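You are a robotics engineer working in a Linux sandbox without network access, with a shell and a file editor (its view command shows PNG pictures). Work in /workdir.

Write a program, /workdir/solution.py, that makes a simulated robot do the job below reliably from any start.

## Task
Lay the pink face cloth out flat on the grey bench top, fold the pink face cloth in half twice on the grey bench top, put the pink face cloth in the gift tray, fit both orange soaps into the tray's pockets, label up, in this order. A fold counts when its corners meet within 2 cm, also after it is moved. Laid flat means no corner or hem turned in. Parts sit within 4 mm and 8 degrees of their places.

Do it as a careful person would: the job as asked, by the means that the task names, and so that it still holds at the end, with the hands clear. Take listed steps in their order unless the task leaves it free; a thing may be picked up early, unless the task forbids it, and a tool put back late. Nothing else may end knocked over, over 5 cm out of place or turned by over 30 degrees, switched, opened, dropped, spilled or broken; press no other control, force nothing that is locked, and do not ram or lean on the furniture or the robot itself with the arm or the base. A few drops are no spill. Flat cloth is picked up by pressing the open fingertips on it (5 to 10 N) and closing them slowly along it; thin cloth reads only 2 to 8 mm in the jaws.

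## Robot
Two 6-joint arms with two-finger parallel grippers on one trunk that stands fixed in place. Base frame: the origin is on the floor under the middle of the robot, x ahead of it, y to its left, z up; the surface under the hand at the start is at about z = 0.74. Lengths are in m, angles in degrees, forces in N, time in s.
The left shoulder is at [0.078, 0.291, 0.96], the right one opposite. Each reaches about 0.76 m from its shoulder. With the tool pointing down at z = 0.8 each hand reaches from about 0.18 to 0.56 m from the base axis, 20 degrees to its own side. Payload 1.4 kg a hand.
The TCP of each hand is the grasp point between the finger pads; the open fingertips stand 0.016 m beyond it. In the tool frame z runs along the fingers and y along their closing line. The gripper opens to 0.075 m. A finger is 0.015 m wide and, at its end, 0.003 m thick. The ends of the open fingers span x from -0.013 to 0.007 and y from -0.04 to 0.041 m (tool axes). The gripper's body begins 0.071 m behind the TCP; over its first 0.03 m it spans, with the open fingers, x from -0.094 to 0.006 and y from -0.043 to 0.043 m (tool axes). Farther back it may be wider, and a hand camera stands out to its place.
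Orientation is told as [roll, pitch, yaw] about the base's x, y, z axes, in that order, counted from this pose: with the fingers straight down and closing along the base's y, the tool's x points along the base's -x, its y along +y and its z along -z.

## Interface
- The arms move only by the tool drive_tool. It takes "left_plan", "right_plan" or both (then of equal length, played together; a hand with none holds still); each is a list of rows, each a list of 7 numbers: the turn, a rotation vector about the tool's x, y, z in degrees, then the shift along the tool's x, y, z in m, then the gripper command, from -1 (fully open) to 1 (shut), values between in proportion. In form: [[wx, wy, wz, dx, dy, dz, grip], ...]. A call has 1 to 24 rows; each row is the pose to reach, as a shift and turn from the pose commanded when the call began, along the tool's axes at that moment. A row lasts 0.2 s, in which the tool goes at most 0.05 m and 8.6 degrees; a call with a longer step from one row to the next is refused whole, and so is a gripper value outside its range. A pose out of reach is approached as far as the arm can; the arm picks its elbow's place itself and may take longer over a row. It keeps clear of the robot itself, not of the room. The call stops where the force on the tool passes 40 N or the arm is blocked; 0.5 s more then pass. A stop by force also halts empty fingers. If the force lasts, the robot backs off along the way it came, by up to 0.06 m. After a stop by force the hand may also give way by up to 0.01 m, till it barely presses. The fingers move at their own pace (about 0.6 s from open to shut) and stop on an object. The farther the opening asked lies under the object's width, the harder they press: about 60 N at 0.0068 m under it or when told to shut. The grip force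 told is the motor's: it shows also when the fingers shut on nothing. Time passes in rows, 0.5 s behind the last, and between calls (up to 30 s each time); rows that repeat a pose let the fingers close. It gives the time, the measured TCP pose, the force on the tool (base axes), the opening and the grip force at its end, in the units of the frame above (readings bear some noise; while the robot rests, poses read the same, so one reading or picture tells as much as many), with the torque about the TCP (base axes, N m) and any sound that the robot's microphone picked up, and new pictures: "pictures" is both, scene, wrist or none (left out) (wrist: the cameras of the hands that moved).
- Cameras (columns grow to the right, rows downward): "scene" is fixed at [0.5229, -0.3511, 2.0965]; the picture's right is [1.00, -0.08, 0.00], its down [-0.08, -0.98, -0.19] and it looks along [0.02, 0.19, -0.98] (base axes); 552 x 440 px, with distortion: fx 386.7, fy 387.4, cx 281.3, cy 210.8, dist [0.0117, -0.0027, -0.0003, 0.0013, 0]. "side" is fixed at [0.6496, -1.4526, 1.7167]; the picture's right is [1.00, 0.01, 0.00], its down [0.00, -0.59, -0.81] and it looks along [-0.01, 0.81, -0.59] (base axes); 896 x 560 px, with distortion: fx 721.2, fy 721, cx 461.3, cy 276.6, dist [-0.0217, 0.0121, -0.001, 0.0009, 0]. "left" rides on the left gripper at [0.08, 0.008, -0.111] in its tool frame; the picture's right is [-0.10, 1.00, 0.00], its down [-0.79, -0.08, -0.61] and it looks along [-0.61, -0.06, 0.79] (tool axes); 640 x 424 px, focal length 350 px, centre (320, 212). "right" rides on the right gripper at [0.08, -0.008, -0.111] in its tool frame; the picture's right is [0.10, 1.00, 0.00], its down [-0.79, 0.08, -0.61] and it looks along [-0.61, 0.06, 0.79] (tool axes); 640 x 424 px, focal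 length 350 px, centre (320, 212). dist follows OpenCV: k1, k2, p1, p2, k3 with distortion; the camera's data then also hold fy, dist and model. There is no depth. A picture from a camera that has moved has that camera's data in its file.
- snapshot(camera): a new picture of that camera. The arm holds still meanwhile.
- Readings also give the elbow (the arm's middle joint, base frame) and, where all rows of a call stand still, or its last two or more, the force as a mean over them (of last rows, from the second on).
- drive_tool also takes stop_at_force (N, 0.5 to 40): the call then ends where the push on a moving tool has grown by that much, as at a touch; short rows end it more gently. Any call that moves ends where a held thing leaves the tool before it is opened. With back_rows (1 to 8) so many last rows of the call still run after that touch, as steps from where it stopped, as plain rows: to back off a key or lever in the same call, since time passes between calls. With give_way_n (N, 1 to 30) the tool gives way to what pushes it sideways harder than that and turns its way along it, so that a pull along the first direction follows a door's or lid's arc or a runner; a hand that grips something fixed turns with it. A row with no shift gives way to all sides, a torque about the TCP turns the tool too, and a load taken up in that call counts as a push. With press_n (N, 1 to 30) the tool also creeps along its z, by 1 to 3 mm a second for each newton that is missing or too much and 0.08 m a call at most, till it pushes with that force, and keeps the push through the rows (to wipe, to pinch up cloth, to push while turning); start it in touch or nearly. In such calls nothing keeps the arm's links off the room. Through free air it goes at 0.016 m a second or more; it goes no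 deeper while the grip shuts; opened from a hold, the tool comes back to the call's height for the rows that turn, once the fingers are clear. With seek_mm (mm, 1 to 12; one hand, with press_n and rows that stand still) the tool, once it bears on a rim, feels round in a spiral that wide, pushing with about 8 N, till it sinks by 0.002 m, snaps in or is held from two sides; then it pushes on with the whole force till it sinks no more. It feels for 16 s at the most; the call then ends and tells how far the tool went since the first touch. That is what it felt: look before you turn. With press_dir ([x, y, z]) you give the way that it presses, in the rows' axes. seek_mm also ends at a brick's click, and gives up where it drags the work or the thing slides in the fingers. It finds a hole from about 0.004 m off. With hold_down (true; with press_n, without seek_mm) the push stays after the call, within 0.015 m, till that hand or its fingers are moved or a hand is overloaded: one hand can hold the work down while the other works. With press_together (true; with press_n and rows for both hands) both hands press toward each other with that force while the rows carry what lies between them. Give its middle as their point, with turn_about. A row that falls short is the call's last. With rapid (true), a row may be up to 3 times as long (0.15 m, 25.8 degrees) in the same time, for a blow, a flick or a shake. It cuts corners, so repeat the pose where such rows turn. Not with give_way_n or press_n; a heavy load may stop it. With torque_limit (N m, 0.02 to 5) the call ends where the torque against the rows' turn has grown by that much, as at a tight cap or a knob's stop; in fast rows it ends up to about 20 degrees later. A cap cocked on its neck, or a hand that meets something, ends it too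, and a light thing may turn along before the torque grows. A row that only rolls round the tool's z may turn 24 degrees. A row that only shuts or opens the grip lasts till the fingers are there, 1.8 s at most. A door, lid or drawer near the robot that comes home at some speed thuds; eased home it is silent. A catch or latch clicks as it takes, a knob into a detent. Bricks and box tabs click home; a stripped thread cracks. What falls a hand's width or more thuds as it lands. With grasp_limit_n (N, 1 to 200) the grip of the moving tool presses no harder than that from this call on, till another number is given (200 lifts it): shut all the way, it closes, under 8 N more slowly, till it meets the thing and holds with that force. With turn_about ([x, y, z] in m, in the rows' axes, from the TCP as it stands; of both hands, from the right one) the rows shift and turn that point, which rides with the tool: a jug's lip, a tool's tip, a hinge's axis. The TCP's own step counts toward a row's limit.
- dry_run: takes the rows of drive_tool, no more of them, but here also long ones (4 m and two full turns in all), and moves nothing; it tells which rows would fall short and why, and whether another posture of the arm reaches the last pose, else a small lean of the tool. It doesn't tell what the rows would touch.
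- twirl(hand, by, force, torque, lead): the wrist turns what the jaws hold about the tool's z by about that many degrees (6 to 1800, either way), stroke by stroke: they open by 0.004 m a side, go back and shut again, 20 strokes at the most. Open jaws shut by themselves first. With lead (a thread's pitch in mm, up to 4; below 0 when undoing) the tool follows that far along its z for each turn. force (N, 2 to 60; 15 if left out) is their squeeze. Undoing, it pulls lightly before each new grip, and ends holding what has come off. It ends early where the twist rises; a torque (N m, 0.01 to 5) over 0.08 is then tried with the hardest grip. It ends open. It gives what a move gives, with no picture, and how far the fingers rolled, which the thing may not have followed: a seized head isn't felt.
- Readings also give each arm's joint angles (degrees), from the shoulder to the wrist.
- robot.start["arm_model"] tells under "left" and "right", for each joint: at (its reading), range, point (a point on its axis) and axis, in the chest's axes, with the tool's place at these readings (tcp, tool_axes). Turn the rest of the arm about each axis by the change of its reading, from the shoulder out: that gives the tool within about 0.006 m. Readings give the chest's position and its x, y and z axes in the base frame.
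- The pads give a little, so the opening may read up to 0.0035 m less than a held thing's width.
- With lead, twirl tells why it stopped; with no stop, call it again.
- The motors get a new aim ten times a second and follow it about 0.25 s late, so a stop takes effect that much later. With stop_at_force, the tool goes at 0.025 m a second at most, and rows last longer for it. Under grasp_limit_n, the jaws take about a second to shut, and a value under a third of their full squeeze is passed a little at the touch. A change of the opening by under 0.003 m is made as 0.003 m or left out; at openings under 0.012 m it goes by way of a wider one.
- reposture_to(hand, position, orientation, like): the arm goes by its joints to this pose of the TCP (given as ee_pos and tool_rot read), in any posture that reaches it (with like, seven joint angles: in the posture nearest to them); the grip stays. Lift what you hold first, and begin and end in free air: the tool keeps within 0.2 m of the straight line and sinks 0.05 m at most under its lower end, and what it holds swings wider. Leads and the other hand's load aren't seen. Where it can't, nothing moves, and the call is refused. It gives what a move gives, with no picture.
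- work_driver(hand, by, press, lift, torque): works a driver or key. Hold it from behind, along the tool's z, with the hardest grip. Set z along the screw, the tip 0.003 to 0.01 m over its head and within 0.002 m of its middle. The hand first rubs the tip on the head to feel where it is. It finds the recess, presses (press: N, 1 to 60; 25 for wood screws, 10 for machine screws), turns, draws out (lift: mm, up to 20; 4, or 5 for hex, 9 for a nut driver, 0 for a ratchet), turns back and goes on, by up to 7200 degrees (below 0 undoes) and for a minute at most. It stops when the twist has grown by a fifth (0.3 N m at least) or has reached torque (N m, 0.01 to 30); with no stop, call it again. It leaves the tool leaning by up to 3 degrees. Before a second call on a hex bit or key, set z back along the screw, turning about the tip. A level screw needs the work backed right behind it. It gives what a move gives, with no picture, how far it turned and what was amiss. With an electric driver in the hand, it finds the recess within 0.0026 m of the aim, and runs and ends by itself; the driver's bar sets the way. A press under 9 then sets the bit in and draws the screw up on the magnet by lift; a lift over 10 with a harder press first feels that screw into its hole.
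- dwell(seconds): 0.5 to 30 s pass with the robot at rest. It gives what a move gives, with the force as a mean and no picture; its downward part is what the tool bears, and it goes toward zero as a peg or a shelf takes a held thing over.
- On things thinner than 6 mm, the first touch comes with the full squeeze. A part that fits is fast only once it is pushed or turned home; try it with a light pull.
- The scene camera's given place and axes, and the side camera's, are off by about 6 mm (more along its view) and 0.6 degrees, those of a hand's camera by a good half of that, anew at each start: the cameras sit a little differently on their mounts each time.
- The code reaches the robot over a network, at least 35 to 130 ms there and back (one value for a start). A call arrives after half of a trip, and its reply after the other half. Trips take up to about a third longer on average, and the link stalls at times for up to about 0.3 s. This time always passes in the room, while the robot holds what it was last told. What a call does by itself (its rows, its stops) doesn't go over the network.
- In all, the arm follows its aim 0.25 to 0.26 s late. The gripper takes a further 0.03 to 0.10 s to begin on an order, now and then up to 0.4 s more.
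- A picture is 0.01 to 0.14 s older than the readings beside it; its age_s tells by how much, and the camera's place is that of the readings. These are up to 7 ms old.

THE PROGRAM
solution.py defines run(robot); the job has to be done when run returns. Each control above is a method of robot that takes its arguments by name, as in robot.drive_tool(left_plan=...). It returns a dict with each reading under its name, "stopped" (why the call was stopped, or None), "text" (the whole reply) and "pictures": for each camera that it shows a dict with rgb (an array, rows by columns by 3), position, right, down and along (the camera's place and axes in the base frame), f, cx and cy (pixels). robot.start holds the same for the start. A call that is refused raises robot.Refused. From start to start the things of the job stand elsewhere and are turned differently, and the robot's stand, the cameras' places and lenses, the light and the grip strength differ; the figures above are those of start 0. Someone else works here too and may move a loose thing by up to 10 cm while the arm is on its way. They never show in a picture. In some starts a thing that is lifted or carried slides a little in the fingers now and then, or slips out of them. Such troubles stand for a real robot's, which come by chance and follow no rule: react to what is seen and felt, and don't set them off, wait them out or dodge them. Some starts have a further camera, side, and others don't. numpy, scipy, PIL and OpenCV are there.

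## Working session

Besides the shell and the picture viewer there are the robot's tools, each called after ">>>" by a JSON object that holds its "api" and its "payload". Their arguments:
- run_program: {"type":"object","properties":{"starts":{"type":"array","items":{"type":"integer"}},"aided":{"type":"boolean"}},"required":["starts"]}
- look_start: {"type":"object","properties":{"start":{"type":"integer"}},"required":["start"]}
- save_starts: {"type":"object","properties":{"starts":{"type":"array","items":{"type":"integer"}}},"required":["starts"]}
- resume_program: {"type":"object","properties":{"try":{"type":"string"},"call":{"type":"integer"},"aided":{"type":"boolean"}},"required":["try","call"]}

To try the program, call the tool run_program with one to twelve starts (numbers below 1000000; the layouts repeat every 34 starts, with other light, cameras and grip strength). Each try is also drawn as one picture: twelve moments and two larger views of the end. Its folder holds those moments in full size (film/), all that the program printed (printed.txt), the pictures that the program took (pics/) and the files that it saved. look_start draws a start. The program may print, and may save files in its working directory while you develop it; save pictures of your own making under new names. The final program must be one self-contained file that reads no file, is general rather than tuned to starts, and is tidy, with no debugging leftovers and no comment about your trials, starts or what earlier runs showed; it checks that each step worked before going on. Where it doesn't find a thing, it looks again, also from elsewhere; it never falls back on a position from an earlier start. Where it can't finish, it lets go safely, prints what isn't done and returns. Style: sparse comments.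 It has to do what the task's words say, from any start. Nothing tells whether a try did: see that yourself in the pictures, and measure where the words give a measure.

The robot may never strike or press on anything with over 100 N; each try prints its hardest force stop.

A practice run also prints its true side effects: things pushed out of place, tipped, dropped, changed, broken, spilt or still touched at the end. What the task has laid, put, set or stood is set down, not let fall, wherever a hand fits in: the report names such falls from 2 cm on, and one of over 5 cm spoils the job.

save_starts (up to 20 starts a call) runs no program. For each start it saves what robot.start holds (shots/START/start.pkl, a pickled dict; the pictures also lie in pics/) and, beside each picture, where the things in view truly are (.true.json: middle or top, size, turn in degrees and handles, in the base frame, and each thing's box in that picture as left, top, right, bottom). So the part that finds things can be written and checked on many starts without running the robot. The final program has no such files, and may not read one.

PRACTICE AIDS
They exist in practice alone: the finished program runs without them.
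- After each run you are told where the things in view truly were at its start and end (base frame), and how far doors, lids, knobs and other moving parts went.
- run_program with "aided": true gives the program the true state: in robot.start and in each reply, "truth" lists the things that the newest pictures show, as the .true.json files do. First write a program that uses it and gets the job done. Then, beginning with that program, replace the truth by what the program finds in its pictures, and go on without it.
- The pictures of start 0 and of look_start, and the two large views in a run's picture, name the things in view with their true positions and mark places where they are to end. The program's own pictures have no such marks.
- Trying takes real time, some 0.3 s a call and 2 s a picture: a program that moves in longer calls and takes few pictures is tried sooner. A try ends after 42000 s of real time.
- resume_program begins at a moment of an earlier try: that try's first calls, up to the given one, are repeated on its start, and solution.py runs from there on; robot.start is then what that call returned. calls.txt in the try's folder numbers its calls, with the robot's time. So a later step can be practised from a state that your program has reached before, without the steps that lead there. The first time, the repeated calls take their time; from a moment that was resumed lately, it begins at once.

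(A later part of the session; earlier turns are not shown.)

```bash
cd /workdir; for s in 1192 1194 1198 1200 1201 1203 1204 1206 1210 1213 1217; do echo $s; grep "^ST \(fold2\|held\|down\|stow\)" runs/087_start$s/log.txt | cut -c1-130; done; cat q.py; grep -l "watch" src/x*.py
```

```text
1192
ST fold2 B[-11, 3] C[-12, 1] D[-3, 0] max=12 z [3, 10, 18, 22] A [28, -453] top 42 t=195
ST held B[0, -2] C[-6, -1] D[-12, -2] max=12 z [3, 19, 27, 45] A [65, -453] top 48 t=218
ST down B[3, -2] C[-3, -2] D[-6, -2] max=8 z [30, 46, 55, 73] A [-105, -663] top 73 t=231
ST stow B[-8, 3] C[-8, 1] D[6, -5] max=16 z [8, 12, 19, 27] A [-139, -674] top 47 t=241
1194
ST fold2 B[-6, -2] C[-5, -3] D[5, 0] max=12 z [3, 8, 18, 23] A [24, -489] top 46 t=203
ST held B[-5, -1] C[-13, -2] D[-17, 3] max=17 z [8, 15, 26, 41] A [39, -513] top 42 t=225
ST down B[-4, -2] C[-10, -3] D[-10, 1] max=10 z [23, 32, 43, 60] A [-307, -466] top 64 t=238
ST stow B[-11, -2] C[-12, -3] D[3, -7] max=15 z [8, 8, 15, 29] A [-340, -466] top 49 t=247
1198
ST fold2 B[-14, 5] C[-12, 3] D[-5, 11] max=15 z [3, 9, 16, 25] A [-3, -490] top 45 t=211
ST held B[-4, 5] C[-12, 3] D[-19, 9] max=21 z [4, 11, 21, 41] A [-25, -483] top 44 t=239
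ST down B[-3, 3] C[-10, 3] D[-14, 8] max=16 z [36, 44, 54, 75] A [-201, -638] top 75 t=253
ST stow B[-12, 8] C[-6, 1] D[-1, 3] max=15 z [8, 8, 19, 31] A [-238, -634] top 47 t=261
1200
ST fold2 B[-5, -8] C[-15, 3] D[0, 3] max=15 z [3, 7, 21, 22] A [17, -465] top 47 t=235
ST held B[-5, -12] C[-8, -2] D[-11, 0] max=13 z [7, 11, 24, 37] A [58, -468] top 44 t=258
ST down B[-2, -14] C[-2, -5] D[-4, -5] max=14 z [30, 37, 55, 68] A [288, -564] top 71 t=271
ST stow B[-6, -13] C[-20, -1] D[-7, -4] max=20 z [8, 8, 11, 25] A [272, -569] top 44 t=280
1201
ST fold2 B[-13, 2] C[-13, 1] D[2, 4] max=16 z [3, 8, 18, 27] A [-26, -475] top 47 t=226
ST held B[-4, 0] C[-11, 2] D[-15, -1] max=15 z [7, 14, 22, 35] A [14, -476] top 45 t=248
ST down B[-4, -1] C[-9, -1] D[-11, -7] max=13 z [35, 42, 51, 64] A [381, -466] top 71 t=262
ST stow B[-12, 3] C[-12, 2] D[5, -6] max=19 z [8, 9, 20, 34] A [348, -471] top 46 t=270
1203
ST fold2 B[-6, -8] C[-10, -5] D[5, 2] max=16 z [3, 8, 24, 23] A [52, -464] top 45 t=227
ST held B[-6, -9] C[-15, -2] D[-20, 5] max=21 z [9, 13, 27, 43] A [102, -472] top 47 t=250
ST down B[-4, -11] C[-11, -5] D[-13, -1] max=13 z [35, 40, 56, 72] A [479, -288] top 73 t=263
ST stow B[-9, -8] C[-11, -5] D[5, -7] max=16 z [8, 9, 15, 29] A [440, -292] top 49 t=272
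1204
ST fold2 B[-11, 0] C[-10, 2] D[0, 5] max=13 z [3, 10, 21, 24] A [-8, -476] top 44 t=202
ST held B[-6, 0] C[-16, 2] D[-21, 3] max=21 z [9, 16, 28, 45] A [9, -480] top 45 t=232
ST down B[-3, -1] C[-10, 2] D[-15, -1] max=15 z [36, 43, 55, 73] A [98, -786] top 73 t=246
ST stow B[-11, 2] C[-12, 2] D[-4, -1] max=12 z [8, 8, 17, 29] A [62, -789] top 44 t=255
1206
ST fold2 B[-9, 7] C[-7, 9] D[6, -3] max=18 z [3, 11, 23, 22] A [-43, -477] top 41 t=191
ST held B[-1, 3] C[-11, 8] D[-7, -4] max=14 z [4, 17, 29, 39] A [21, -491] top 46 t=219
ST down B[1, 0] C[-7, 9] D[-3, -9] max=19 z [26, 44, 57, 65] A [326, -660] top 67 t=234
ST stow B[-12, 7] C[-11, 7] D[8, -7] max=25 z [8, 8, 23, 26] A [299, -669] top 48 t=243
1210
ST fold2 B[-9, 2] C[-8, 7] D[6, -3] max=17 z [3, 10, 24, 22] A [-40, -455] top 41 t=195
ST held B[-5, 1] C[-15, 10] D[-20, 0] max=20 z [8, 14, 26, 40] A [10, -458] top 52 t=218
ST down B[-4, 1] C[-13, 10] D[-15, 0] max=17 z [40, 46, 60, 74] A [-325, -515] top 81 t=230
ST stow B[-10, 1] C[-10, 4] D[8, -11] max=23 z [8, 9, 19, 27] A [-369, -512] top 47 t=239
1213
ST fold2 B[-12, -6] C[-9, -7] D[5, -4] max=17 z [3, 8, 17, 24] A [3, -454] top 47 t=214
ST held B[-7, -7] C[-19, -4] D[-11, -6] max=19 z [6, 14, 26, 32] A [43, -465] top 46 t=247
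ST down B[-7, -6] C[-16, 0] D[-8, -8] max=16 z [41, 49, 65, 66] A [97, -720] top 76 t=261
ST stow B[-9, -3] C[-7, -11] D[7, -16] max=21 z [8, 8, 19, 26] A [58, -717] top 46 t=270
1217
ST fold2 B[-10, 2] C[-7, 3] D[5, 3] max=15 z [3, 9, 23, 24] A [-14, -440] top 46 t=188
ST held B[-6, -2] C[-24, 1] D[-12, -3] max=24 z [4, 13, 37, 31] A [32, -445] top 43 t=210
ST down B[-4, -1] C[-19, 1] D[-7, -3] max=19 z [32, 44, 70, 62] A [-79, -603] top 70 t=222
ST stow B[-10, 3] C[-6, 0] D[9, -6] max=21 z [8, 9, 26, 28] A [-114, -603] top 45 t=231
import re,glob,sys,numpy as np
def nums(s): return [float(x) for x in re.findall(r'-?\d+\.?\d*',s)]
def rows(runs):
  out=[]
  for r in runs:
    for f in sorted(glob.glob(f'runs/{r}_start*/log.txt')):
        c=dict(name=f.split('/')[1].replace('_start','_'),notes=[]); ph=None
        for l in open(f):
            l=l.rstrip().replace('np.float64','')
            if l in('FOLD1','FOLD2','STOW'): ph=l
            if l.startswith(('NOTE','SHAKE','SLIDE')) or 'stopped in' in l: c['notes'].append((ph or '-')[-1]+':'+l.replace('NOTE ','').strip(" |['")[:12])
            if l.startswith('ST '):
                t=l.split()[1]; n=nums(l.split(t)[1].replace('B-A','').replace('C-D',''))
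                if t=='fold1': c['f1']=np.array(n[:4])
                elif 'max=' in l and (t=='fold2' or t not in c or t=='stow'): c[t]=np.array(n[:6]); c[t+'m']=n[6]; c[t+'z']=n[7:11]
            if l.startswith('BED'): c['bed']=nums(l)
            if ph=='STOW' and l.startswith('  pinch'): c['w']=float(re.search(r'w=([\d.]+)',l)[1])*1000; c['ez']=nums(l.split('e=')[1])[2]
            if ph=='STOW' and l.startswith('  gauge'): c['g']=nums(l)
            if ph=='STOW' and l.startswith('  LEVEL'): c['lev']=nums(l)[1:]
        out.append(c)
  return out
f=lambda v:' '.join(f'{int(round(x)):3d}' for x in v)
if __name__=='__main__':
  R=rows(sys.argv[1:])
  for c in R:
    if 'stow' in c: print(c['name'],'f1',f(c['f1']),'|f2',f(c['fold2']),f"m{c['fold2m']:.0f}",'|d',f(c['stow']-c['fold2']),f"M{c['stowm']:.0f}",'|held',f(c['held']),f"w{c['w']:.1f} ez{c['ez']:.0f} ar{c['bed'][4]:.3f}",*c['notes'])
    else: print(c['name'],'f1',f(c.get('f1',[])),'|f2',f(c.get('fold2',[])),*c['notes'])
  S=[c for c in R if 'stow' in c and c['stowm']<35]
  for k,v in (('f1',[c['f1'] for c in S]),('f2',[c['fold2'] for c in S]),('d',[c['stow']-c['fold2'] for c in S]),('fin',[c['stow'] for c in S]),('bed',[c['bed'][:4] for c in S])):
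    print(k.ljust(4),np.round(np.mean(v,0),1).tolist(),np.round(np.std(v,0),1).tolist())
  v=np.array([c['stow'] for c in S]); CD=v[:,2:4]-v[:,4:6]; CB=v[:,2:4]-v[:,0:2]
  print('fin CD',CD.mean(0).round(1),CD.std(0).round(1),'CB',CB.mean(0).round(1),CB.std(0).round(1),'ok',sum(c['stowm']<=20 for c in S),'of',len(R))
src/x48.py
src/x50.py
```

```bash
cd /workdir; for f in 44 45 46 47 48 50 51 52; do echo "## x$f"; cut -c1-210 src/x$f.py; done; python3 q.py 082 084 085 086 | tail -7
```

```text
## x44
def run(robot):
    try:
        rig, job, o = setup(robot); hand = 'right'
        quad, u, v = job.frame_of(o, job.spine); c = quad.mean(0)
        dev_state('start', u, v); log('u', bearing(u))
        at = (quad[1] + quad[0]) / 2 + 0.042 * u
        level = 0.012
        for k in range(4):
            R = grasps(hand, at + job.shift[hand], [(bearing(u) - 90, 0)], 20)[0][1]
            spot = Spot(at, at, R)
            ok = job.hover(o.points, {hand: spot}, 0.05, 3, 0.06) if k == 0 else job.carry({hand: [(at, 0.04, 0.05)]}, {hand: R})
            job.carry({hand: [(at, BED_LEVEL + level, 0.05)]}, {hand: R}, 0.008, hold=1); dev_show(rig, hand, 'at')
            job.carry({hand: [(at, BED_LEVEL + level, w) for w in np.linspace(0.05, 0.013, 9)] + [(at, BED_LEVEL + level, 0)]}, {hand: R}, hold=3, pictures='wrist')
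            job.carry({hand: [(at, 0.05)]}, {hand: R}, pictures='wrist'); dev_state('held', u, v); log('level', level, rig.width(hand))
            if 0.0062 < rig.width(hand) < 0.0098: break
            level += 0.004 if rig.width(hand) > 0.008 else -0.004
            job.carry({hand: [(at, 0.025), (at, 0.025, 0.05)]}, {hand: R}, hold=1)
        w = left_of(job.ahead); turn = {hand: tool(0)}
        far, near = job.place(0.08, 0.1), job.place(0.08, -0.11)
        job.carry({hand: [(at + 0.03 * u, 0.12)]}, {hand: spot.R}, pictures='wrist'); dev_state('up', u, v)
        job.carry({hand: [(at + 0.06 * u, 0.3), (far, 0.3)]}, turn, 0.035, hold=4); rig.fixed_view(); dev_side(rig); dev_state('hang', u, v)
        job.carry({hand: [(far, 0.22), (far + 0.25 * (near - far), 0.13), (far + 0.6 * (near - far), 0.05), (near, 0.02)]}, turn, 0.025)
        job.let_go(); o = job.look(); dev_side(rig)
    except Exception: log('  | EXC',traceback.format_exc()[-600:])
    log('END',NOW[0])
## x45
def run(robot):
    try:
        rig, job, o = setup(robot)
        quad, u, v = job.frame_of(o, job.spine); c = quad.mean(0)
        dev_state('start', u, v); log('u', bearing(u))
        inward = unit(u - v); at = quad[0] + 0.033 * inward
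        cost, R, hand = min(((*g, h) for h in HANDS for g in grasps(h, at, across(inward), 60)[:1]), key=lambda g: g[0])
        log(hand, cost)
        spot = Spot(at, quad[0], R)
        ok = job.skim(o.points, {hand: spot}, 4, BED_LEVEL)
        rig.stay([hand], pictures='wrist')
        s = SIGN[hand]; turn = {hand: tool(0)}
        far, near = job.place(0.1, -0.1 * s), job.place(0.1, 0.13 * s)
        job.carry({hand: [(at, 0.12)]}, {hand: spot.R}, pictures='wrist'); dev_state('up', u, v)
        job.carry({hand: [(at, 0.33), (far, 0.35)]}, turn, 0.035, hold=4); rig.fixed_view(); dev_side(rig); dev_state('hang', u, v)
        job.carry({hand: [(far, 0.27), (far + 0.25 * (near - far), 0.15), (far + 0.6 * (near - far), 0.06), (near, 0.015)]}, turn, 0.03)
        job.let_go(); o = job.look(); dev_side(rig)
    except Exception: log('  | EXC',traceback.format_exc()[-600:])
    log('END',NOW[0])
## x46
def ACTIONS(L):
    go, shot, rig = L['go'], L['shot'], L['rig']
    def stroke(x, y, dx, dy, z, w=0.0):
        go((x, y, 0.06), w=w, step=0.02); go((x, y, z), w=w, hold=1); shot(f'on{z*1000:.0f}')
        go((x + dx, y + dy, z), w=w, hold=1, step=0.008); shot(f'slid{dx*1000:.0f},{dy*1000:.0f}')
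        go((x + dx, y + dy, 0.06), w=w, step=0.012); shot('up')
    stroke(0.03, -0.035, -0.06, 0, 0.024)
    stroke(0.03, -0.035, -0.06, 0, 0.018)
    stroke(0.03, -0.035, -0.06, 0, 0.018)
    stroke(0.0, -0.035, -0.03, 0, 0.012)
    stroke(-0.03, -0.035, 0.04, 0, 0.018)
## x47
def run(robot):
    try:
        rig, job, o = setup(robot); hand = 'right'
        u = job.spine; v = left_of(u); c = points_of(job.tray, BED)[:2]
        T = TRUTH['wooden gift tray']; tp = level_pose(T['centre'], 0.772, T['yaw']); tu = max((heading(T['yaw'] + t) for t in (0, 90, 180, 270)), key=lambda d: d @ u); tc = points_of(tp, BED)[:2]
        def shot(tag):
            rig.stay([hand], pictures='wrist'); dev_state(tag, tu, left_of(tu))
            oc = np.array(TRUTH['pink face cloth']['own_corners']); P = VAR['pairs']; k = [P['right'][1], P['right'][0], P['left'][0], P['left'][1]]
            p = tips(*rig.pose(hand))
            log('   wall', (((oc[k, :2] - tc) @ tu + HALF_BED) * 1000).round(), 'open', TRUTH['pink face cloth']['lies_open'], 'tip', round(1000 * ((p[:2] - job.shift[hand] - c) @ u + HALF_BED)), round(1000 * (
        R = job.steady(hand, (c + 0.08 * u, bearing(u) - 90, 0), (c, bearing(u) - 90, 0), least=-4)[0]
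        rig.travel({hand: job.paths({hand: [(c + 0.06 * u - 0.03 * v, 0.075)]}, {hand: R})[hand][0][:2]}, 0.04, hold=1, pictures='wrist')
        seen = sight_tray(rig.hand_view(hand), job.tray, 0.6); log(DBG)
        if seen is not None:
            seen = levelled(seen, tips(*rig.pose(hand))); job.shift[hand] = points_of(seen, BED)[:2] - c; log('dz', seen[0][2] - job.tray[0][2]); job.lift[hand] = seen[0][2] - BENCH - TRAY[2]
        log('shift', job.shift[hand]); shot('start')
        def go(*stops, w=0.0, step=0.006, **o):
            return rig.move(job.paths({hand: [(c + (x - HALF_BED) * u + y * v, BED_LEVEL + z, w, R) for x, y, z in stops]}), step=step, **o)
        x0 = min(((o.points - c) @ u).max() + 0.012, HALF_BED - 0.011) + HALF_BED
        go((x0, Y, 0.055), step=0.02, hold=1); rig.settle([hand], 0.002, 2); go((x0, Y, Z), hold=1); shot('down')
        for x in XS:
            go((x, Y, Z), hold=1); rig.settle([hand], 0.002, 1); shot(f'in{x*1000:.0f}')
            if x in BACK: go((x + 0.02, Y, Z), hold=1); shot('back')
        go((x + 0.02, Y, 0.06)); shot('up')
        rig.rise([hand], 0.08); o = job.look(); dev_state('end', tu, left_of(tu)); dev_tray(job, o)
    except Exception: log('  | EXC',traceback.format_exc()[-600:])
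    log('END',NOW[0])
Y=-0.03; Z=0.005; XS=(0.135,0.128,0.121,0.114,0.107,0.1); BACK=(0.121,0.114,0.107,0.1)
## x48
def watch(self, down, end, bite):
    rig, w = self.rig, end.inward; self.spine = w
    bed = points_of(self.tray, BED)[:2]
    d = unit(np.array([0.4, 0.3]) - bed)
    for dist in (0.24, 0.28, 0.32, 0.36, 0.4):
        try: goal = leaning('left', bed + dist * d, 0.1, tool(bearing(-d), 25))
        except Failed: continue
        if gap_between(goal, rig.arms['right'].goal) > 0.06 and rig.travel({'left': goal}, SPAN): break
    else: log('NOTE no view')
    B = np.array([w, left_of(w)])
    def shot(tag):
        rig.stay(HANDS, pictures='wrist'); dev_state(tag, w, left_of(w)); dev_show(rig, 'right', tag)
        c = TRUTH['pink face cloth']; true = level_pose(TRUTH['wooden gift tray']['centre'], 0.772, TRUTH['wooden gift tray']['yaw']); b = points_of(true, BED)
        log('HULL', tag, [(np.r_[B @ (np.array(p[:2]) - b[:2]), p[2] - 0.745] * 1000).round().astype(int).tolist() for p in c['corners']], 'tip', (B @ (tips(*rig.pose('right'))[:2] - b[:2]) * 1000).round())
    shot('d0')
    for k, stop in enumerate(DESCENT[1:-2]):
        down(stop, step=0.012); shot(f'd{k + 1}')
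    down(*DESCENT[-2:], step=0.01, hold=1); shot('down')
    self.unroll({'right': end}, 0.021 + BED_LEVEL, bite + 0.012, draw=DRAW); shot('up')
VAR['watch'] = watch
## x50
def watch(self, down, end, bite):
    rig, w = self.rig, end.inward; self.spine = w
    B = np.array([w, left_of(w)])
    def shot(tag):
        dev_state(tag, w, left_of(w))
        if 'pink face cloth' not in TRUTH: return
        c = TRUTH['pink face cloth']; true = level_pose(TRUTH['wooden gift tray']['centre'], 0.772, TRUTH['wooden gift tray']['yaw']); b = points_of(true, BED)
        pts = [(np.r_[B @ (np.array(p[:2]) - b[:2]), p[2] - 0.745] * 1000).round().astype(int).tolist() for p in c['corners']]
        log('HULL', tag, sorted(pts, key=lambda p: bearing(np.array(p[:2]) - np.mean(pts, 0)[:2]) % 360), 'tip', (B @ (tips(*rig.pose('right'))[:2] - b[:2]) * 1000).round())
    for k, stop in enumerate(DESCENT[1:-2]):
        down(stop, step=0.012, pictures='wrist'); shot(f'd{k + 1}')
    down(*DESCENT[-2:], step=0.01, hold=1, pictures='wrist'); shot('down')
    self.unroll({'right': end}, LEVEL + BED_LEVEL, bite + 0.012, draw=DRAW); rig.stay(['right'], pictures='wrist'); shot('up')
VAR['watch'] = watch
LEVEL = 0.015
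## x51
def run(robot):
    dev_reply(robot.start); VAR['cap']=200
    k=int(abs(robot.start['pictures']['scene']['position'][0])*1e4)%2; log('VARIANT',k)
    VAR['ramp']=[((0.012,0.03,1),(0,1,1)),((0.026,0.04,1),(0,1,1))][k]
    try:
        rig=Rig(robot); c=Cloth(rig); o=c.spread(c.look(),False)
        VAR['cap']=1000
        o=c.attempt(c.first_fold,o); dev_state('fold1',*VAR['uv'])
    except Exception: log('  | EXC',traceback.format_exc()[-600:])
    log('END',NOW[0])
## x52
real_run=run
def run(robot):
    dev_reply(robot.start); VAR['cap']=CAP; VAR['off']=0.022; VAR['ramp']=((0.026,0.04,1),(0,1,1))
    Soaps.fill=lambda self:None
    put=Cloth.put_in
    def put_in(self, outline):
        if not outline.is_folded(0.5,0.5): return outline
        VAR['cap']=CAP+80; put(self, outline); raise TimeoutError
    Cloth.put_in=put_in
    try: real_run(robot)
    except TimeoutError: pass
    except Exception: log('  | EXC',traceback.format_exc()[-600:])
    log('END',NOW[0],dev_misfit())
CAP=240
086_1180 f1  -3  -4  -1 -12 |f2  -4   5  -7   7   8  11 m15 |d  10 -12  10 -14  12 -18 M21 |held  -1  -2 -20   7  -7   7 w9.9 ez4 ar0.259 1:again W:stopped in r
f1   [1.6, -9.3, 6.3, -13.1] [4.2, 5.3, 5.8, 4.0]
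f2   [-8.7, -1.7, -7.9, 0.8, 4.3, 3.2] [4.8, 4.9, 4.3, 5.6, 6.2, 5.9]
d    [-0.4, 0.2, -1.0, -2.1, 0.3, -8.6] [4.5, 3.1, 3.8, 3.5, 4.6, 3.6]
fin  [-9.0, -1.5, -8.9, -1.3, 4.6, -5.4] [4.5, 5.7, 4.6, 6.1, 7.7, 6.4]
bed  [-77.2, 71.6, -85.7, 59.1] [9.6, 10.3, 8.3, 6.6]
fin CD [-13.5   4. ] [4.6 5.5] CB [0.2 0.1] [3.2 5.3] ok 35 of 48
```

```bash
cd /workdir; wc -l src/*.py; cat src/f_soap.py
```

```text
   204 src/a_base.py
   270 src/b_vision.py
   256 src/c_rig.py
   230 src/d_things.py
   763 src/e_cloth.py
   258 src/f_soap.py
    18 src/g_run.py
    21 src/x10.py
     6 src/x11.py
    38 src/x12.py
    30 src/x13.py
    16 src/x14.py
    34 src/x15.py
    30 src/x16.py
     7 src/x17.py
    14 src/x18.py
    35 src/x19.py
    50 src/x20.py
    33 src/x21.py
    39 src/x22.py
    55 src/x23.py
    22 src/x24.py
    54 src/x25.py
    67 src/x26.py
    56 src/x27.py
    20 src/x28.py
    20 src/x29.py
   105 src/x30.py
     7 src/x31.py
    10 src/x32.py
     8 src/x33.py
    63 src/x34.py
    46 src/x35.py
    15 src/x36.py
     6 src/x37.py
    14 src/x38.py
    32 src/x39.py
    49 src/x40.py
    39 src/x41.py
    63 src/x42.py
    46 src/x43.py
     3 src/x43d.py
    25 src/x44.py
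    19 src/x45.py
    11 src/x46.py
    28 src/x47.py
    20 src/x48.py
    15 src/x50.py
    10 src/x51.py
    14 src/x52.py
    13 src/x53.py
    21 src/x9.py
   114 src/z_dev.py
  3442 total

# ---------------------------------------------------------------- the soaps

def seat_of(tray, pocket, flip=0, lift=0.0):
    """The pose of a soap in a pocket, or `lift` above that."""
    return carried(tray, (POCKETS[pocket] + UP * (SOAP[2] - POCKET_DEPTH + lift), rz(math.radians(90 + flip))))


def hold_of(soap, yaw, pitch):
    """How a resting soap comes to lie in a hand that is turned by `yaw` from its length."""
    R = tool(yaw, pitch)
    return within((-TIP * R[:, 2] + 0.009 * abs(R[2, 0]) * UP, R), (np.zeros(3), rx(on_edge(soap) * math.pi / 2)))


def hand_for(soap, held):
    """The hand's pose that puts a soap, `held` so in its frame, at a pose."""
    R = soap[1] @ held[1].T
    return soap[0] - R @ held[0], R


def misfit(soap, tray, pocket):
    """How a soap lies off its seat: the shift in the tray's axes, the yaw and the tilt."""
    p, R = within(seat_of(tray, pocket), soap)
    return p, wrap(bearing(R[:, 0]), 180), math.degrees(math.acos(min(R[2, 2], 1)))


class Soaps:
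    def __init__(self, rig, cloth):
        self.rig, self.cloth = rig, cloth
        self.seated = set()

    def is_placed(self, soap, tray):
        return any(norm(misfit(soap, tray, k)[0][:2]) < 0.04 for k in self.seated)

    def survey(self):
        tray = self.rig.search(find_tray, 'the tray')
        soaps = self.rig.search(lambda view: [s for s in find_soaps(view) if not self.is_placed(s, tray)], 'a soap')
        log('SURVEY', NOW[0], tray[0], round(bearing(tray[1][:, 0])), [s[0] for s in soaps], DBG); DBG.clear()  #DEV
        return tray, soaps

    def plan(self, soap, goals):
        """The easiest way to take a soap to one of the goals: (hand, grasp, the goal's key), or None."""
        def strain(hand, p, R):
            out = np.r_[unit(p[:2] - base_of(hand)[:2]), 0]
            if not reaches(hand, p, R):
                return math.inf
            return 5 * sum(not reaches(hand, p + k * out + z * UP, R)
                           for k, z in ((-0.01, -0.01), (-0.025, 0), (0.015, 0.02), (0.03, 0.04)))

        plans = []
        for hand, yaw, pitch in itertools.product(HANDS, (90, -90, 0, 180), range(-36, 41, 4)):
            held = hold_of(soap, yaw, pitch)
            cost = 0.6 * abs(pitch) + 6 * (yaw % 180 == 0) + strain(hand, *hand_for(soap, held))
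            for key, goal in goals.items() if cost < math.inf else ():
                plans.append((cost + strain(hand, *hand_for(goal, held)), hand, (yaw, pitch), key))
        plans = [p for p in plans if p[0] < math.inf]
        return min(plans, key=lambda p: p[0])[1:] if plans else None

    def reach(self, hand, soap, held, lift=0.0):
        p, R = hand_for(soap, held)
        end = tips(p, R)
        return leaning(hand, end[:2], end[2] - BENCH + lift, R)

    def bring(self, hand, pose, step=0.012, within=0.001):
        """Go to a pose with care and take a picture there."""
        done = self.rig.move({hand: [(*pose, None)]}, step=step, hold=1)
        self.rig.settle([hand], within, 3)
        self.rig.stay([hand], pictures='wrist')
        dev_show(self.rig, hand, 'bring')  #DEV
        return done

    def look_for(self, hand, soap, tray):
        """The soap nearest to where one is expected, as the hand's camera sees it, or None."""
        view, xy, flat = self.rig.hand_view(hand), soap[0][:2], rolled(soap) if on_edge(soap) else soap
        rough = sorted(find_soaps(view, xy - 0.17, xy + 0.17, flat[0][2]), key=lambda s: norm(s[0] - flat[0]))
        for p, R in rough + [flat]:
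            guess = p, R @ rz(math.pi * (R[:, 0] @ soap[1][:, 0] < 0))
            found = (sight_soap(view, guess, least=0.9) or sight_soap(view, rolled(guess), least=0.9)
                     or sight_soap(view, guess))
            log('  soap', guess[0], DBG, None if found is None else dev_pose(found)); DBG.clear()  #DEV
            if found and not self.is_placed(found, tray):
                return found
        return None

    def find(self, hand, soap, grasp, tray):
        """Bring the open hand just over a soap by sight; returns the soap's pose, or None."""
        held = hold_of(soap, *grasp)
        self.rig.travel({hand: self.reach(hand, soap, held, 0.11)}, 2 * abs(held[1][1]) @ SOAP + 0.018,
                        then={hand: [(*self.reach(hand, soap, held, 0.075), None)]}, hold=1, pictures='wrist')
        for look in range(4):
            seen = self.look_for(hand, soap, tray)
            if seen is None:
                return None
            soap, moved = seen, norm(seen[0] - soap[0])
            if look and moved < 0.008:
                break
            height = (0.06 if moved > 0.06 else 0.026) + 0.01 * on_edge(soap)
            self.bring(hand, self.reach(hand, soap, hold_of(soap, *grasp), height), 0.02, 0.002)
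        return soap

    def take(self, hand, soap, grasp, deeper=0.0):
        """Grip the soap under the hand and lift it; returns how it then lies in the hand, or None."""
        rig, held = self.rig, hold_of(soap, *grasp)
        self.bring(hand, self.reach(hand, soap, held, -deeper), 0.008, 0.002)
        log('  at soap', dev_pose(within(rig.pose(hand), sight_soap(rig.hand_view(hand), soap) or soap)), 'want', dev_pose(held), DBG); DBG.clear()  #DEV
        rig.grip([hand], 0.0, hold=3, grasp_limit_n=20)
        dev_show(rig, hand, 'grip')  #DEV
        if abs(rig.width(hand) - 2 * abs(held[1][1]) @ SOAP) > 0.006:
            return None
        rig.move({hand: [(*self.reach(hand, soap, held, 0.056), None)]}, step=0.014, hold=1, pictures='wrist')
        return self.in_hand(hand, rig.hand_view(hand), held)

    def in_hand(self, hand, view, held):
        """How the soap now lies in the hand; None if it is gone."""
        if self.rig.width(hand) < 0.03:
            return None
        pose = self.rig.pose(hand)
        seen = sight_soap(view, carried(pose, held), 0.005)
        log('  held', None if seen is None else dev_pose(within(pose, seen)), DBG); DBG.clear()  #DEV
        return held if seen is None else within(pose, seen)

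    def take_stock(self, hand, held, tray, sunk):
        """How the soap lies in the hand and where the tray is, by the last picture; None if either is lost."""
        view = self.rig.hand_view(hand)
        seen = self.in_hand(hand, view, held)
        if seen is None:
            return None
        # Down in the tray, the soap's edges are easily mixed up with the wood's.
        held = held if sunk else seen
        view.hide(points_of(carried(self.rig.pose(hand), held), CUBE * (SOAP + 0.001)))
        tray = sight_tray(view, tray)
        log('  tray', None if tray is None else dev_pose(tray), DBG); DBG.clear()  #DEV
        return tray and (held, tray)

    def set_in(self, hand, held, tray, pocket, flip):
        """Steer the held soap over the pocket by sight and circle it in; returns the tray's pose, or None."""
        rig = self.rig

        def at(xy, height):
            p, R = seat_of(tray, pocket, flip, POCKET_DEPTH + height)
            return self.reach(hand, (p + np.r_[xy, 0], R), held)

        if not rig.travel({hand: at((0, 0), 0.037)}, hold=1, pictures='wrist'):
            return None
        looks, pushes, pushed = 0, 0, False
        while pushes < 6 and looks < 8:
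            stock = self.take_stock(hand, held, tray, pushed)
            if stock is None:
                return None
            held, tray = stock
            soap = carried(rig.pose(hand), held)
            off, yaw, tilt = misfit(soap, tray, pocket)
            log(f'  MISFIT {off * 1000} {yaw:.1f} {tilt:.1f} | {dev_misfit()}')  #DEV
            bias = 0.002 * bool(pushes) * heading(120 * pushes)
            looks += 1
            if pushed and off[2] < POCKET_DEPTH - 0.0028 and abs(off[:2]).max() < 0.0035:
                rig.grip([hand], rig.width(hand) + 0.009, hold=2)
                rig.move({hand: [(*self.reach(hand, soap, held, 0.035), None)]}, step=0.01, hold=1, pictures='wrist')
                return tray
            if pushed:
                rig.move({hand: [(*at(bias, 0.012), None)]}, step=0.01)
                looks, pushes, pushed = 0, pushes + 1, False
            elif (off[2] < POCKET_DEPTH + 0.01 and abs(yaw) < 2 + 0.5 * looks
                  and norm(soap[0][:2] - seat_of(tray, pocket)[0][:2] - bias) < 0.001 + 0.0004 * looks):
                radii = np.array([0, 2, 3, 4, 4, 5, 5, 6, 6, 7, 7, 7, 6, 5, 4, 2, 0]) / 1000
                rig.move({hand: [(*at(bias + r * heading(51 * k), -0.003 - 0.0005 * k), None)
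                                 for k, r in enumerate(radii)]}, step=0.007, hold=1, pictures='wrist')
                dev_show(rig, hand, 'lower')  #DEV
                looks, pushed = 0, True
                continue
            self.bring(hand, at(bias, 0.02 if norm(off[:2]) > 0.015 else 0.006))
        return None

    def put_down(self, hand, held, soap):
        rig = self.rig
        rig.rise([hand], 0.06)
        rig.travel({hand: self.reach(hand, soap, held, 0.05)})
        rig.move({hand: [(*self.reach(hand, soap, held, -0.002), None)]}, step=0.01, hold=1)
        dev_show(rig, hand, 'down')  #DEV
        rig.grip([hand], rig.width(hand) + 0.015, hold=2)
        rig.rise([hand], 0.1)

    def is_seated(self, hand, tray, pocket):
        view = self.rig.hand_view(hand)
        soap, tray = sight_soap(view, seat_of(tray, pocket), 0.004, True), sight_tray(view, tray)
        if soap is None or tray is None:
            log('  SEATED?', DBG); DBG.clear()  #DEV
            return False
        off, yaw, tilt = misfit(soap, tray, pocket)
        log(f'  SEATED {off * 1000} {yaw:.1f} {tilt:.1f} | {dev_misfit()}', DBG); DBG.clear()  #DEV
        return abs(off[:2]).max() < 0.004 and off[2] < 0.0025 and abs(yaw) < 6 and tilt < 10

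    def set_out(self, soap, tray):
        """Move a soap to where the cloth has lain, its length toward the left arm; returns its pose, or None."""
        xy = self.cloth.place(0.05, -0.07)
        goals = [level_pose(xy, BENCH + SOAP[2], bearing(xy - base_of('left')[:2]) + flip) for flip in (0, 180)]
        goals = {k: rolled(goal) if on_edge(soap) else goal for k, goal in enumerate(goals)}
        plan = self.plan(soap, goals)
        log('SETOUT', plan)  #DEV
        if not plan:
            return None
        hand, grasp, k = plan
        self.rig.park(set(HANDS) - {hand})
        self.rig.rise([hand], 0.1)
        seen = self.find(hand, soap, grasp, tray)
        held = seen and on_edge(seen) == on_edge(soap) and self.take(hand, seen, grasp)
        if not held:
            return None
        self.rig.rise([hand], 0.08)
        self.put_down(hand, held, (goals[k][0] + self.cloth.lift[hand] * UP, goals[k][1]))
        return goals[0]

    def turn_up(self, soap, tray):
        """Roll a soap on, face by face, till its label shows: it is taken leaning one way and left leaning the other."""
        rig, hand, soap = self.rig, 'left', self.set_out(soap, tray)
        rig.park(['right'])
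        for _ in range(4):
            soap = soap and self.find(hand, soap, (90, 0), tray)
            if not soap or shows_label(rig.hand_view(hand), soap):
                return
            log('TIP', on_edge(soap), DBG, [(s['centre'], s['tilt']) for s in TRUTH.get('soaps', [])]); DBG.clear()  #DEV
            held = self.take(hand, soap, (90, 40), 0.003)
            if not held:
                return
            R = tool(yaw_of(rig.arms[hand].goal[1]), pitch_of(rig.arms[hand].goal[1]) - 78) @ held[1]
            self.put_down(hand, held, (soap[0] + (abs(R[2]) @ SOAP - SOAP[2 - on_edge(soap)]) * UP, R))
            soap = rolled(soap)

    def move_one(self, soap, tray, hand, grasp, seat):
        log('PLAN', hand, grasp, seat)  #DEV
        rig, soap = self.rig, self.find(hand, soap, grasp, tray)
        if soap and not shows_label(rig.hand_view(hand), soap):
            log('NOTE no label', DBG); DBG.clear()  #DEV
            return self.turn_up(soap, tray)
        log('  LABEL', DBG); DBG.clear()  #DEV
        held = soap and self.take(hand, soap, grasp)
        if held:
            tray = self.set_in(hand, held, tray, *seat)
            if tray and self.is_seated(hand, tray, seat[0]):
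                self.seated.add(seat[0])
            elif rig.width(hand) > 0.03 and rig.squeeze(hand) > 3:
                rig.rise([hand], 0.09)
                self.put_down(hand, held, soap)

    def fill(self):
        for _ in range(10):
            tray, soaps = self.survey()
            seats = {seat: seat_of(tray, *seat) for seat in itertools.product({0, 1} - self.seated, (0, 180))}
            for soap in soaps:
                plan = self.plan(soap, seats)
                if plan:
                    self.move_one(soap, tray, *plan)
                    break
            else:
                self.set_out(soaps[0], tray)
            if len(self.seated) == 2:
                return
        raise Failed(f'{2 - len(self.seated)} of the soaps not seated')
```

```bash
cd /workdir; cat src/d_things.py; cat src/g_run.py
```

```text
# ---------------------------------------------------------------- the tray and the soaps

# The tray's frame lies at the middle of its rim, x toward the pockets; a soap's at its centre, x lengthwise.
TRAY = np.array([0.134, 0.103, 0.032])
WALL, DIVIDER = 0.006, 0.069
BED, HALF_BED = np.array([-0.031, 0, -0.027]), 0.097
POCKETS = np.array([[0.1, 0.0462, -0.003], [0.1, -0.0462, -0.003]])
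LIP, POCKET_DEPTH = np.array([0.022, 0.0277, 0]), 0.008
SOAP, ROUND, BAND = np.array([0.026, 0.02, 0.01]), 0.0018, 0.0143
CUBE = np.array([[x, y, z] for x in (1, -1) for y in (1, -1) for z in (1, -1)])
BRIGHT, WARM, WOODEN = np.array([[0.4, 0.4, 0.4], [1, 0, -1], [1, 1, -1]])


def level_pose(xy, z, yaw):
    return np.array([xy[0], xy[1], z]), rz(math.radians(yaw))


def points_of(pose, points):
    return pose[0] + np.asarray(points, float) @ pose[1].T


def within(frame, pose):
    """A pose as told in another's frame."""
    return frame[1].T @ (pose[0] - frame[0]), frame[1].T @ pose[1]


def carried(frame, pose):
    return frame[0] + frame[1] @ pose[0], frame[1] @ pose[1]


def tray_edges():
    """Edges as (start, end, the way across them, the colour that is lost on crossing)."""
    x, y = TRAY[:2] - WALL / 2
    bars = [((-x, y, 0), (x, y, 0)), ((x, y, 0), (x, -y, 0)), ((x, -y, 0), (-x, -y, 0)),
            ((-x, -y, 0), (-x, y, 0)), ((DIVIDER, y, 0), (DIVIDER, -y, 0))]
    edges = []
    for a, b in np.array(bars):
        run = unit(b - a) * WALL
        for out in (np.cross(run, UP), np.cross(UP, run)):
            edges.append((a + run + out / 2, b - run + out / 2, out, WOODEN))
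    for pocket, side in itertools.product(POCKETS, ((1, 0, 0), (-1, 0, 0), (0, 1, 0), (0, -1, 0))):
        middle, run = pocket + side * LIP, 0.9 * np.cross(side, UP) * LIP
        edges.append((middle - run, middle + run, -np.array(side), BRIGHT))
    return edges


def soap_edges(eye, sunk):
    """The edges of a soap that are seen from `eye`, a point in its frame; a pocket hides the foot of a `sunk` one."""
    x, y, z = np.eye(3)
    core, edges = SOAP - ROUND, []
    faces = [s * axis for axis in (z, y, x) for s in (1, -1)]
    shown = [face @ eye > abs(face) @ SOAP + 0.05 * norm(eye) for face in faces]
    for i, face in enumerate(faces):
        for j, other in enumerate(faces):
            if not shown[i] or face @ other or shown[j] and i > 0:
                continue
            run, axis = np.cross(face, other), (face + other) * core
            out = unit(face + other) if shown[j] else unit(np.cross(run, eye - axis))
            middle, end = axis + ROUND * out * np.sign(out @ (face + other)), abs(run) @ core
            spans = [(-end, -BAND - 0.001), (BAND + 0.001, end)] if run @ x else [(-end, end)]
            if shown[j]:
                spans = [(0.002 - BAND, BAND - 0.002)] if run @ x else spans
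            edges += [(middle + a * run, middle + b * run, other, BRIGHT if shown[j] else WARM) for a, b in spans]
        if shown[i] and not face @ x:
            run = np.cross(face, x) * core
            edges += [(face * SOAP + s * BAND * x - run, face * SOAP + s * BAND * x + run, -s * x, WARM)
                      for s in (1, -1)]
    floor = np.array([-1, -1, -0.002 if sunk else -1])
    return [(np.maximum(a, floor), np.maximum(b, floor), *rest) for a, b, *rest in edges if max(a[2], b[2]) > floor[2]]


def fit_edges(view, edges, pose, doubt, step, blurs):
    """Pull a pose, known to `doubt` (shifts, turns), onto the picture's edges: (share of them found, pose)."""
    rows = [(a + f * (b - a), unit(b - a), unit(out), colour) for a, b, out, colour in edges
            for f in np.linspace(0, 1, int(norm(b - a) / step) + 2)]
    points, tangents, outs, colours = map(np.array, zip(*rows))
    image = cv2.GaussianBlur(view.rgb / view.grey.astype(np.float32), (0, 0), 0.7)
    prior = np.diag(1 / np.r_[doubt[:3], np.radians(doubt[3:])] ** 2)
    x = np.zeros(6)

    def moved(x):
        return pose[0] + x[:3], turn_of(x[3:]) @ pose[1]

    def project(x, offset=0):
        return view.pixels(points_of(moved(x), points + offset))

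    def drops(at, normal, offsets):
        uv = (at[:, None] + offsets[:, None] * normal[:, None]).astype(np.float32)
        gap = (1.2 * normal[:, None]).astype(np.float32)
        before, after = (cv2.remap(image, uv + s * gap, None, cv2.INTER_LINEAR) for s in (-1, 1))
        seen = np.minimum(*(cv2.remap(view.seen, uv + 2 * s * gap, None, cv2.INTER_NEAREST) for s in (-1, 1)))
        return np.maximum(((before - after) * colours[:, None]).sum(-1), 0) * seen, seen

    for blur in blurs:
        at = project(x)
        normal = (project(x, 1e-3 * tangents) - at)[:, ::-1] * [1, -1]
        normal *= np.sign((normal * (project(x, 1e-3 * outs) - at)).sum(1, keepdims=True))
        normal /= np.linalg.norm(normal, axis=1, keepdims=True) + 1e-9
        offsets = np.arange(-2 * blur - 1, 2 * blur + 1.1, 0.5)
        pull = drops(at, normal, offsets)[0] ** 3 * np.exp(-0.5 * (offsets / blur) ** 2)
        shift = pull @ offsets / (pull.sum(1) + 1e-9)
        weight = np.minimum(np.cbrt(pull.max(1)) / 0.15, 1) ** 2 / (blur ** 2 + 2 * shift ** 2) / 4
        J = np.stack([((project(x + d) - at) * normal).sum(1) / 1e-4 for d in 1e-4 * np.eye(6)], 1)
        x += np.linalg.solve(J.T * weight @ J + prior, J.T @ (weight * shift) * 1.3 - prior @ x)
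    drop, seen = drops(project(x), normal, np.zeros(1))
    return float(np.minimum(drop / 0.12, 1).sum() / max(seen.sum(), 0.25 * len(seen))), moved(x)


def fit_tray(view, pose, doubt, blurs=(8, 6, 5, 4, 3, 3, 2, 2, 1.5, 1.5, 1.5)):
    return fit_edges(view, tray_edges(), pose, doubt, 0.003, blurs)


def fit_soap(view, pose, doubt, sunk):
    for stage in ((8, 6, 5, 4, 3, 3, 2, 2), (2, 1.5, 1.5, 1.5)):
        edges = soap_edges(pose[1].T @ (view.at - pose[0]), sunk)
        if not edges:
            return 0.0, pose
        score, pose = fit_edges(view, edges, pose, doubt, 0.0012, stage)
    return score, pose


def best_of(fits):
    return max(fits, key=lambda fit: fit[0])


def rough_tray(view, low, high, yaws, least=0.2):
    """The place and yaw, but for a half turn, at which the tray's outline best fits the wood in view."""
    patch = Patch(view, low, high, 0.004, BENCH + 0.02)
    wood, (a, b) = (2 * patch.wood() - 1) * patch.seen * (1 - patch.pink()), TRAY[:2]
    margin = [(s * (a + 0.02), 0, 0.015, b) for s in (1, -1)] + [(0, s * (b + 0.02), a, 0.015) for s in (1, -1)]
    scores = np.array([patch.mean_over(wood, yaw, (0, 0, a, b)) - 0.5 * patch.mean_over(wood, yaw, *margin)
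                       for yaw in yaws])
    k, row, column = np.unravel_index(scores.argmax(), scores.shape)
    DBG['rough'] = round(float(scores.max()), 2)  #DEV
    return (patch.xy[row, column], yaws[k]) if scores.max() > least else None


def find_tray(view):
    """The tray's pose in a fixed camera's picture, or None."""
    rough = rough_tray(view, (0.05, -0.85), (1.0, 0.75), np.arange(0, 180, 5))
    if rough is None:
        return None
    score, pose = best_of(fit_tray(view, level_pose(rough[0], BENCH + TRAY[2], rough[1] + flip),
                                   (0.02, 0.02, 0.005, 0.3, 0.3, 5), (4, 3, 3, 2, 2, 1.5, 1.5))
                          for flip in (0, 180))
    DBG['tray'] = DBG['rough'], score  #DEV
    return pose if score > 0.35 else None


def follow_tray(view, pose):
    """The tray's pose if it has been pushed away from `pose`, else None; a hand may hide half of it."""
    xy, doubt = pose[0][:2], (0.02, 0.02, 0.002, 0.3, 0.3, 3)
    place, yaw = rough_tray(view, xy - 0.3, xy + 0.3, bearing(pose[1][:, 0]) + np.arange(-10, 11, 5), -math.inf)
    starts = [pose] + [level_pose(place + 0.012 * k * heading(yaw + 90 * i), pose[0][2], yaw)
                       for i, k in ((0, 0), (0, 1), (1, 1), (2, 1), (3, 1))]
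    old, *others = [fit_tray(view, start, doubt, (4, 3, 3, 2, 2, 1.5, 1.5)) for start in starts]
    score, new = best_of([(old[0] + 0.06, old[1]), *others])
    DBG['follow'] = round(old[0], 2), round(score, 2)  #DEV
    return new if score > 0.3 and norm(new[0] - pose[0]) > 0.015 else None


def sight_tray(view, guess, least=0.62):
    """The tray's full pose in a hand camera's picture, or None."""
    doubt = (0.02, 0.02, 0.012, 4, 4, 5)
    fits = [fit_tray(view, guess, doubt)]
    if fits[0][0] < 0.85:
        rough = rough_tray(view, guess[0][:2] - 0.3, guess[0][:2] + 0.3,
                           bearing(guess[1][:, 0]) + np.arange(-30, 31, 5))
        for dx, dy in [(0, 0), (1, 0), (-1, 0), (0, 1), (0, -1), (1, 1), (1, -1), (-1, 1), (-1, -1)] if rough else []:
            start = level_pose(rough[0] + 0.011 * np.array([dx, dy]), BENCH + TRAY[2], rough[1])
            fits.append(fit_tray(view, start, doubt, (14, 12, 10, 8, 8, 6, 6, 5, 4, 3, 3, 2, 2, 1.5, 1.5)))
    score, pose = best_of(fits)
    DBG['tray'] = [round(f[0], 2) for f in fits]  #DEV
    return pose if score > least else None


def sight_soap(view, guess, spread=0.008, sunk=False, least=0.6):
    """The full pose of a soap that lies about at `guess`, or None."""
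    doubt = (0.01, 0.01, 0.008, 4, 4, 10)
    offsets = [(0, 0, 0), (1, 0, 0), (-1, 0, 0), (0, 1, 0), (0, -1, 0), (0, 0, 1), (0, 0, -1)]
    fits = [fit_soap(view, (guess[0] + spread * np.array(offset), guess[1]), doubt, sunk) for offset in offsets]
    score, pose = best_of(fits)
    DBG['soap'] = [round(f[0], 2) for f in fits]  #DEV
    return pose if score > least else None


def on_edge(soap):
    return abs(soap[1][2, 2]) < 0.7


def rolled(soap):
    """A soap's pose after it has rolled on the spot, from a face onto its edge or back."""
    p, R = level_pose(soap[0], soap[0][2], bearing(soap[1][:, 0]))
    rise = (SOAP[1] - SOAP[2]) * UP
    return (p - rise, R) if on_edge(soap) else (p + rise, R @ rx(math.pi / 2))


def shows_label(view, soap):
    """Whether a soap lies with the label's green stripe on top."""
    face = SOAP * [(x, y, 1) for x in np.linspace(-0.45, 0.45, 10) for y in np.linspace(-0.9, 0.9, 19)]
    uv = view.pixels(points_of(soap, face)).astype(np.float32)
    red, green, _ = (cv2.remap(view.rgb, uv[None], None, cv2.INTER_LINEAR)[0] / view.grey).T
    DBG['label'] = round(float(np.mean(green > 1.2 * red)), 2)  #DEV
    return not on_edge(soap) and np.mean(green > 1.2 * red) > 0.04


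def find_soaps(view, low=(0.1, -0.7), high=(0.78, 0.6), z=BENCH + 0.014):
    """Rough poses of the soaps, those that show their label first."""
    patch = Patch(view, low, high, 0.002, z + SOAP[2])
    orange = ramp(patch.red + patch.yellow, 0, 0.9) * patch.seen
    green = ramp(patch.red, 0, -0.4) * (patch.yellow > -0.02) * patch.seen
    middle, half, yaws, scores = (SOAP[0] + BAND) / 2, (SOAP[0] - BAND) / 2, np.arange(0, 180, 10), []
    for yaw in yaws:
        ends = np.minimum(*(patch.mean_over(orange, yaw, (s * middle, 0, half, SOAP[1])) for s in (1, -1)))
        band = patch.mean_over(orange, yaw, (0, 0, BAND - 0.003, SOAP[1]))
        stripe = np.maximum(*(patch.mean_over(green, yaw, (0, s * 0.015, 0.012, 0.005)) for s in (1, -1)))
        scores.append(np.maximum(ends - band, 0) * (0.25 + ramp(stripe, 0.02, 0.3)))
    scores = np.array(scores)
    best, found = scores.max(0), []
    while best.max() > max(0.08, 0.25 * scores.max()) and len(found) < 2:
        spot = np.unravel_index(best.argmax(), best.shape)
        DBG.setdefault('soaps', []).append(round(float(best.max()), 2))  #DEV
        found.append(level_pose(patch.xy[spot], z, yaws[scores[:, spot[0], spot[1]].argmax()]))
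        best[np.linalg.norm(patch.xy - patch.xy[spot], axis=2) < 0.055] = 0
    DBG.setdefault('soaps', []).append(round(float(best.max()), 2))  #DEV
    return found


DBG = {}  #DEV


def run(robot):
    rig = Rig(robot)
    cloth = Cloth(rig)
    soaps = Soaps(rig, cloth)
    left = ['folding the cloth and putting it in the tray', 'fitting the soaps']
    try:
        for step in (cloth.finish, soaps.fill):
            step()
            left.pop(0)
    except (Failed, robot.Refused) as why:
        print(f'Not done: {" and ".join(left)} ({why}).')
    try:
        cloth.let_go()
        rig.park()
    except (Failed, robot.Refused) as why:
        print(f'The hands could not be parked ({why}).')
```

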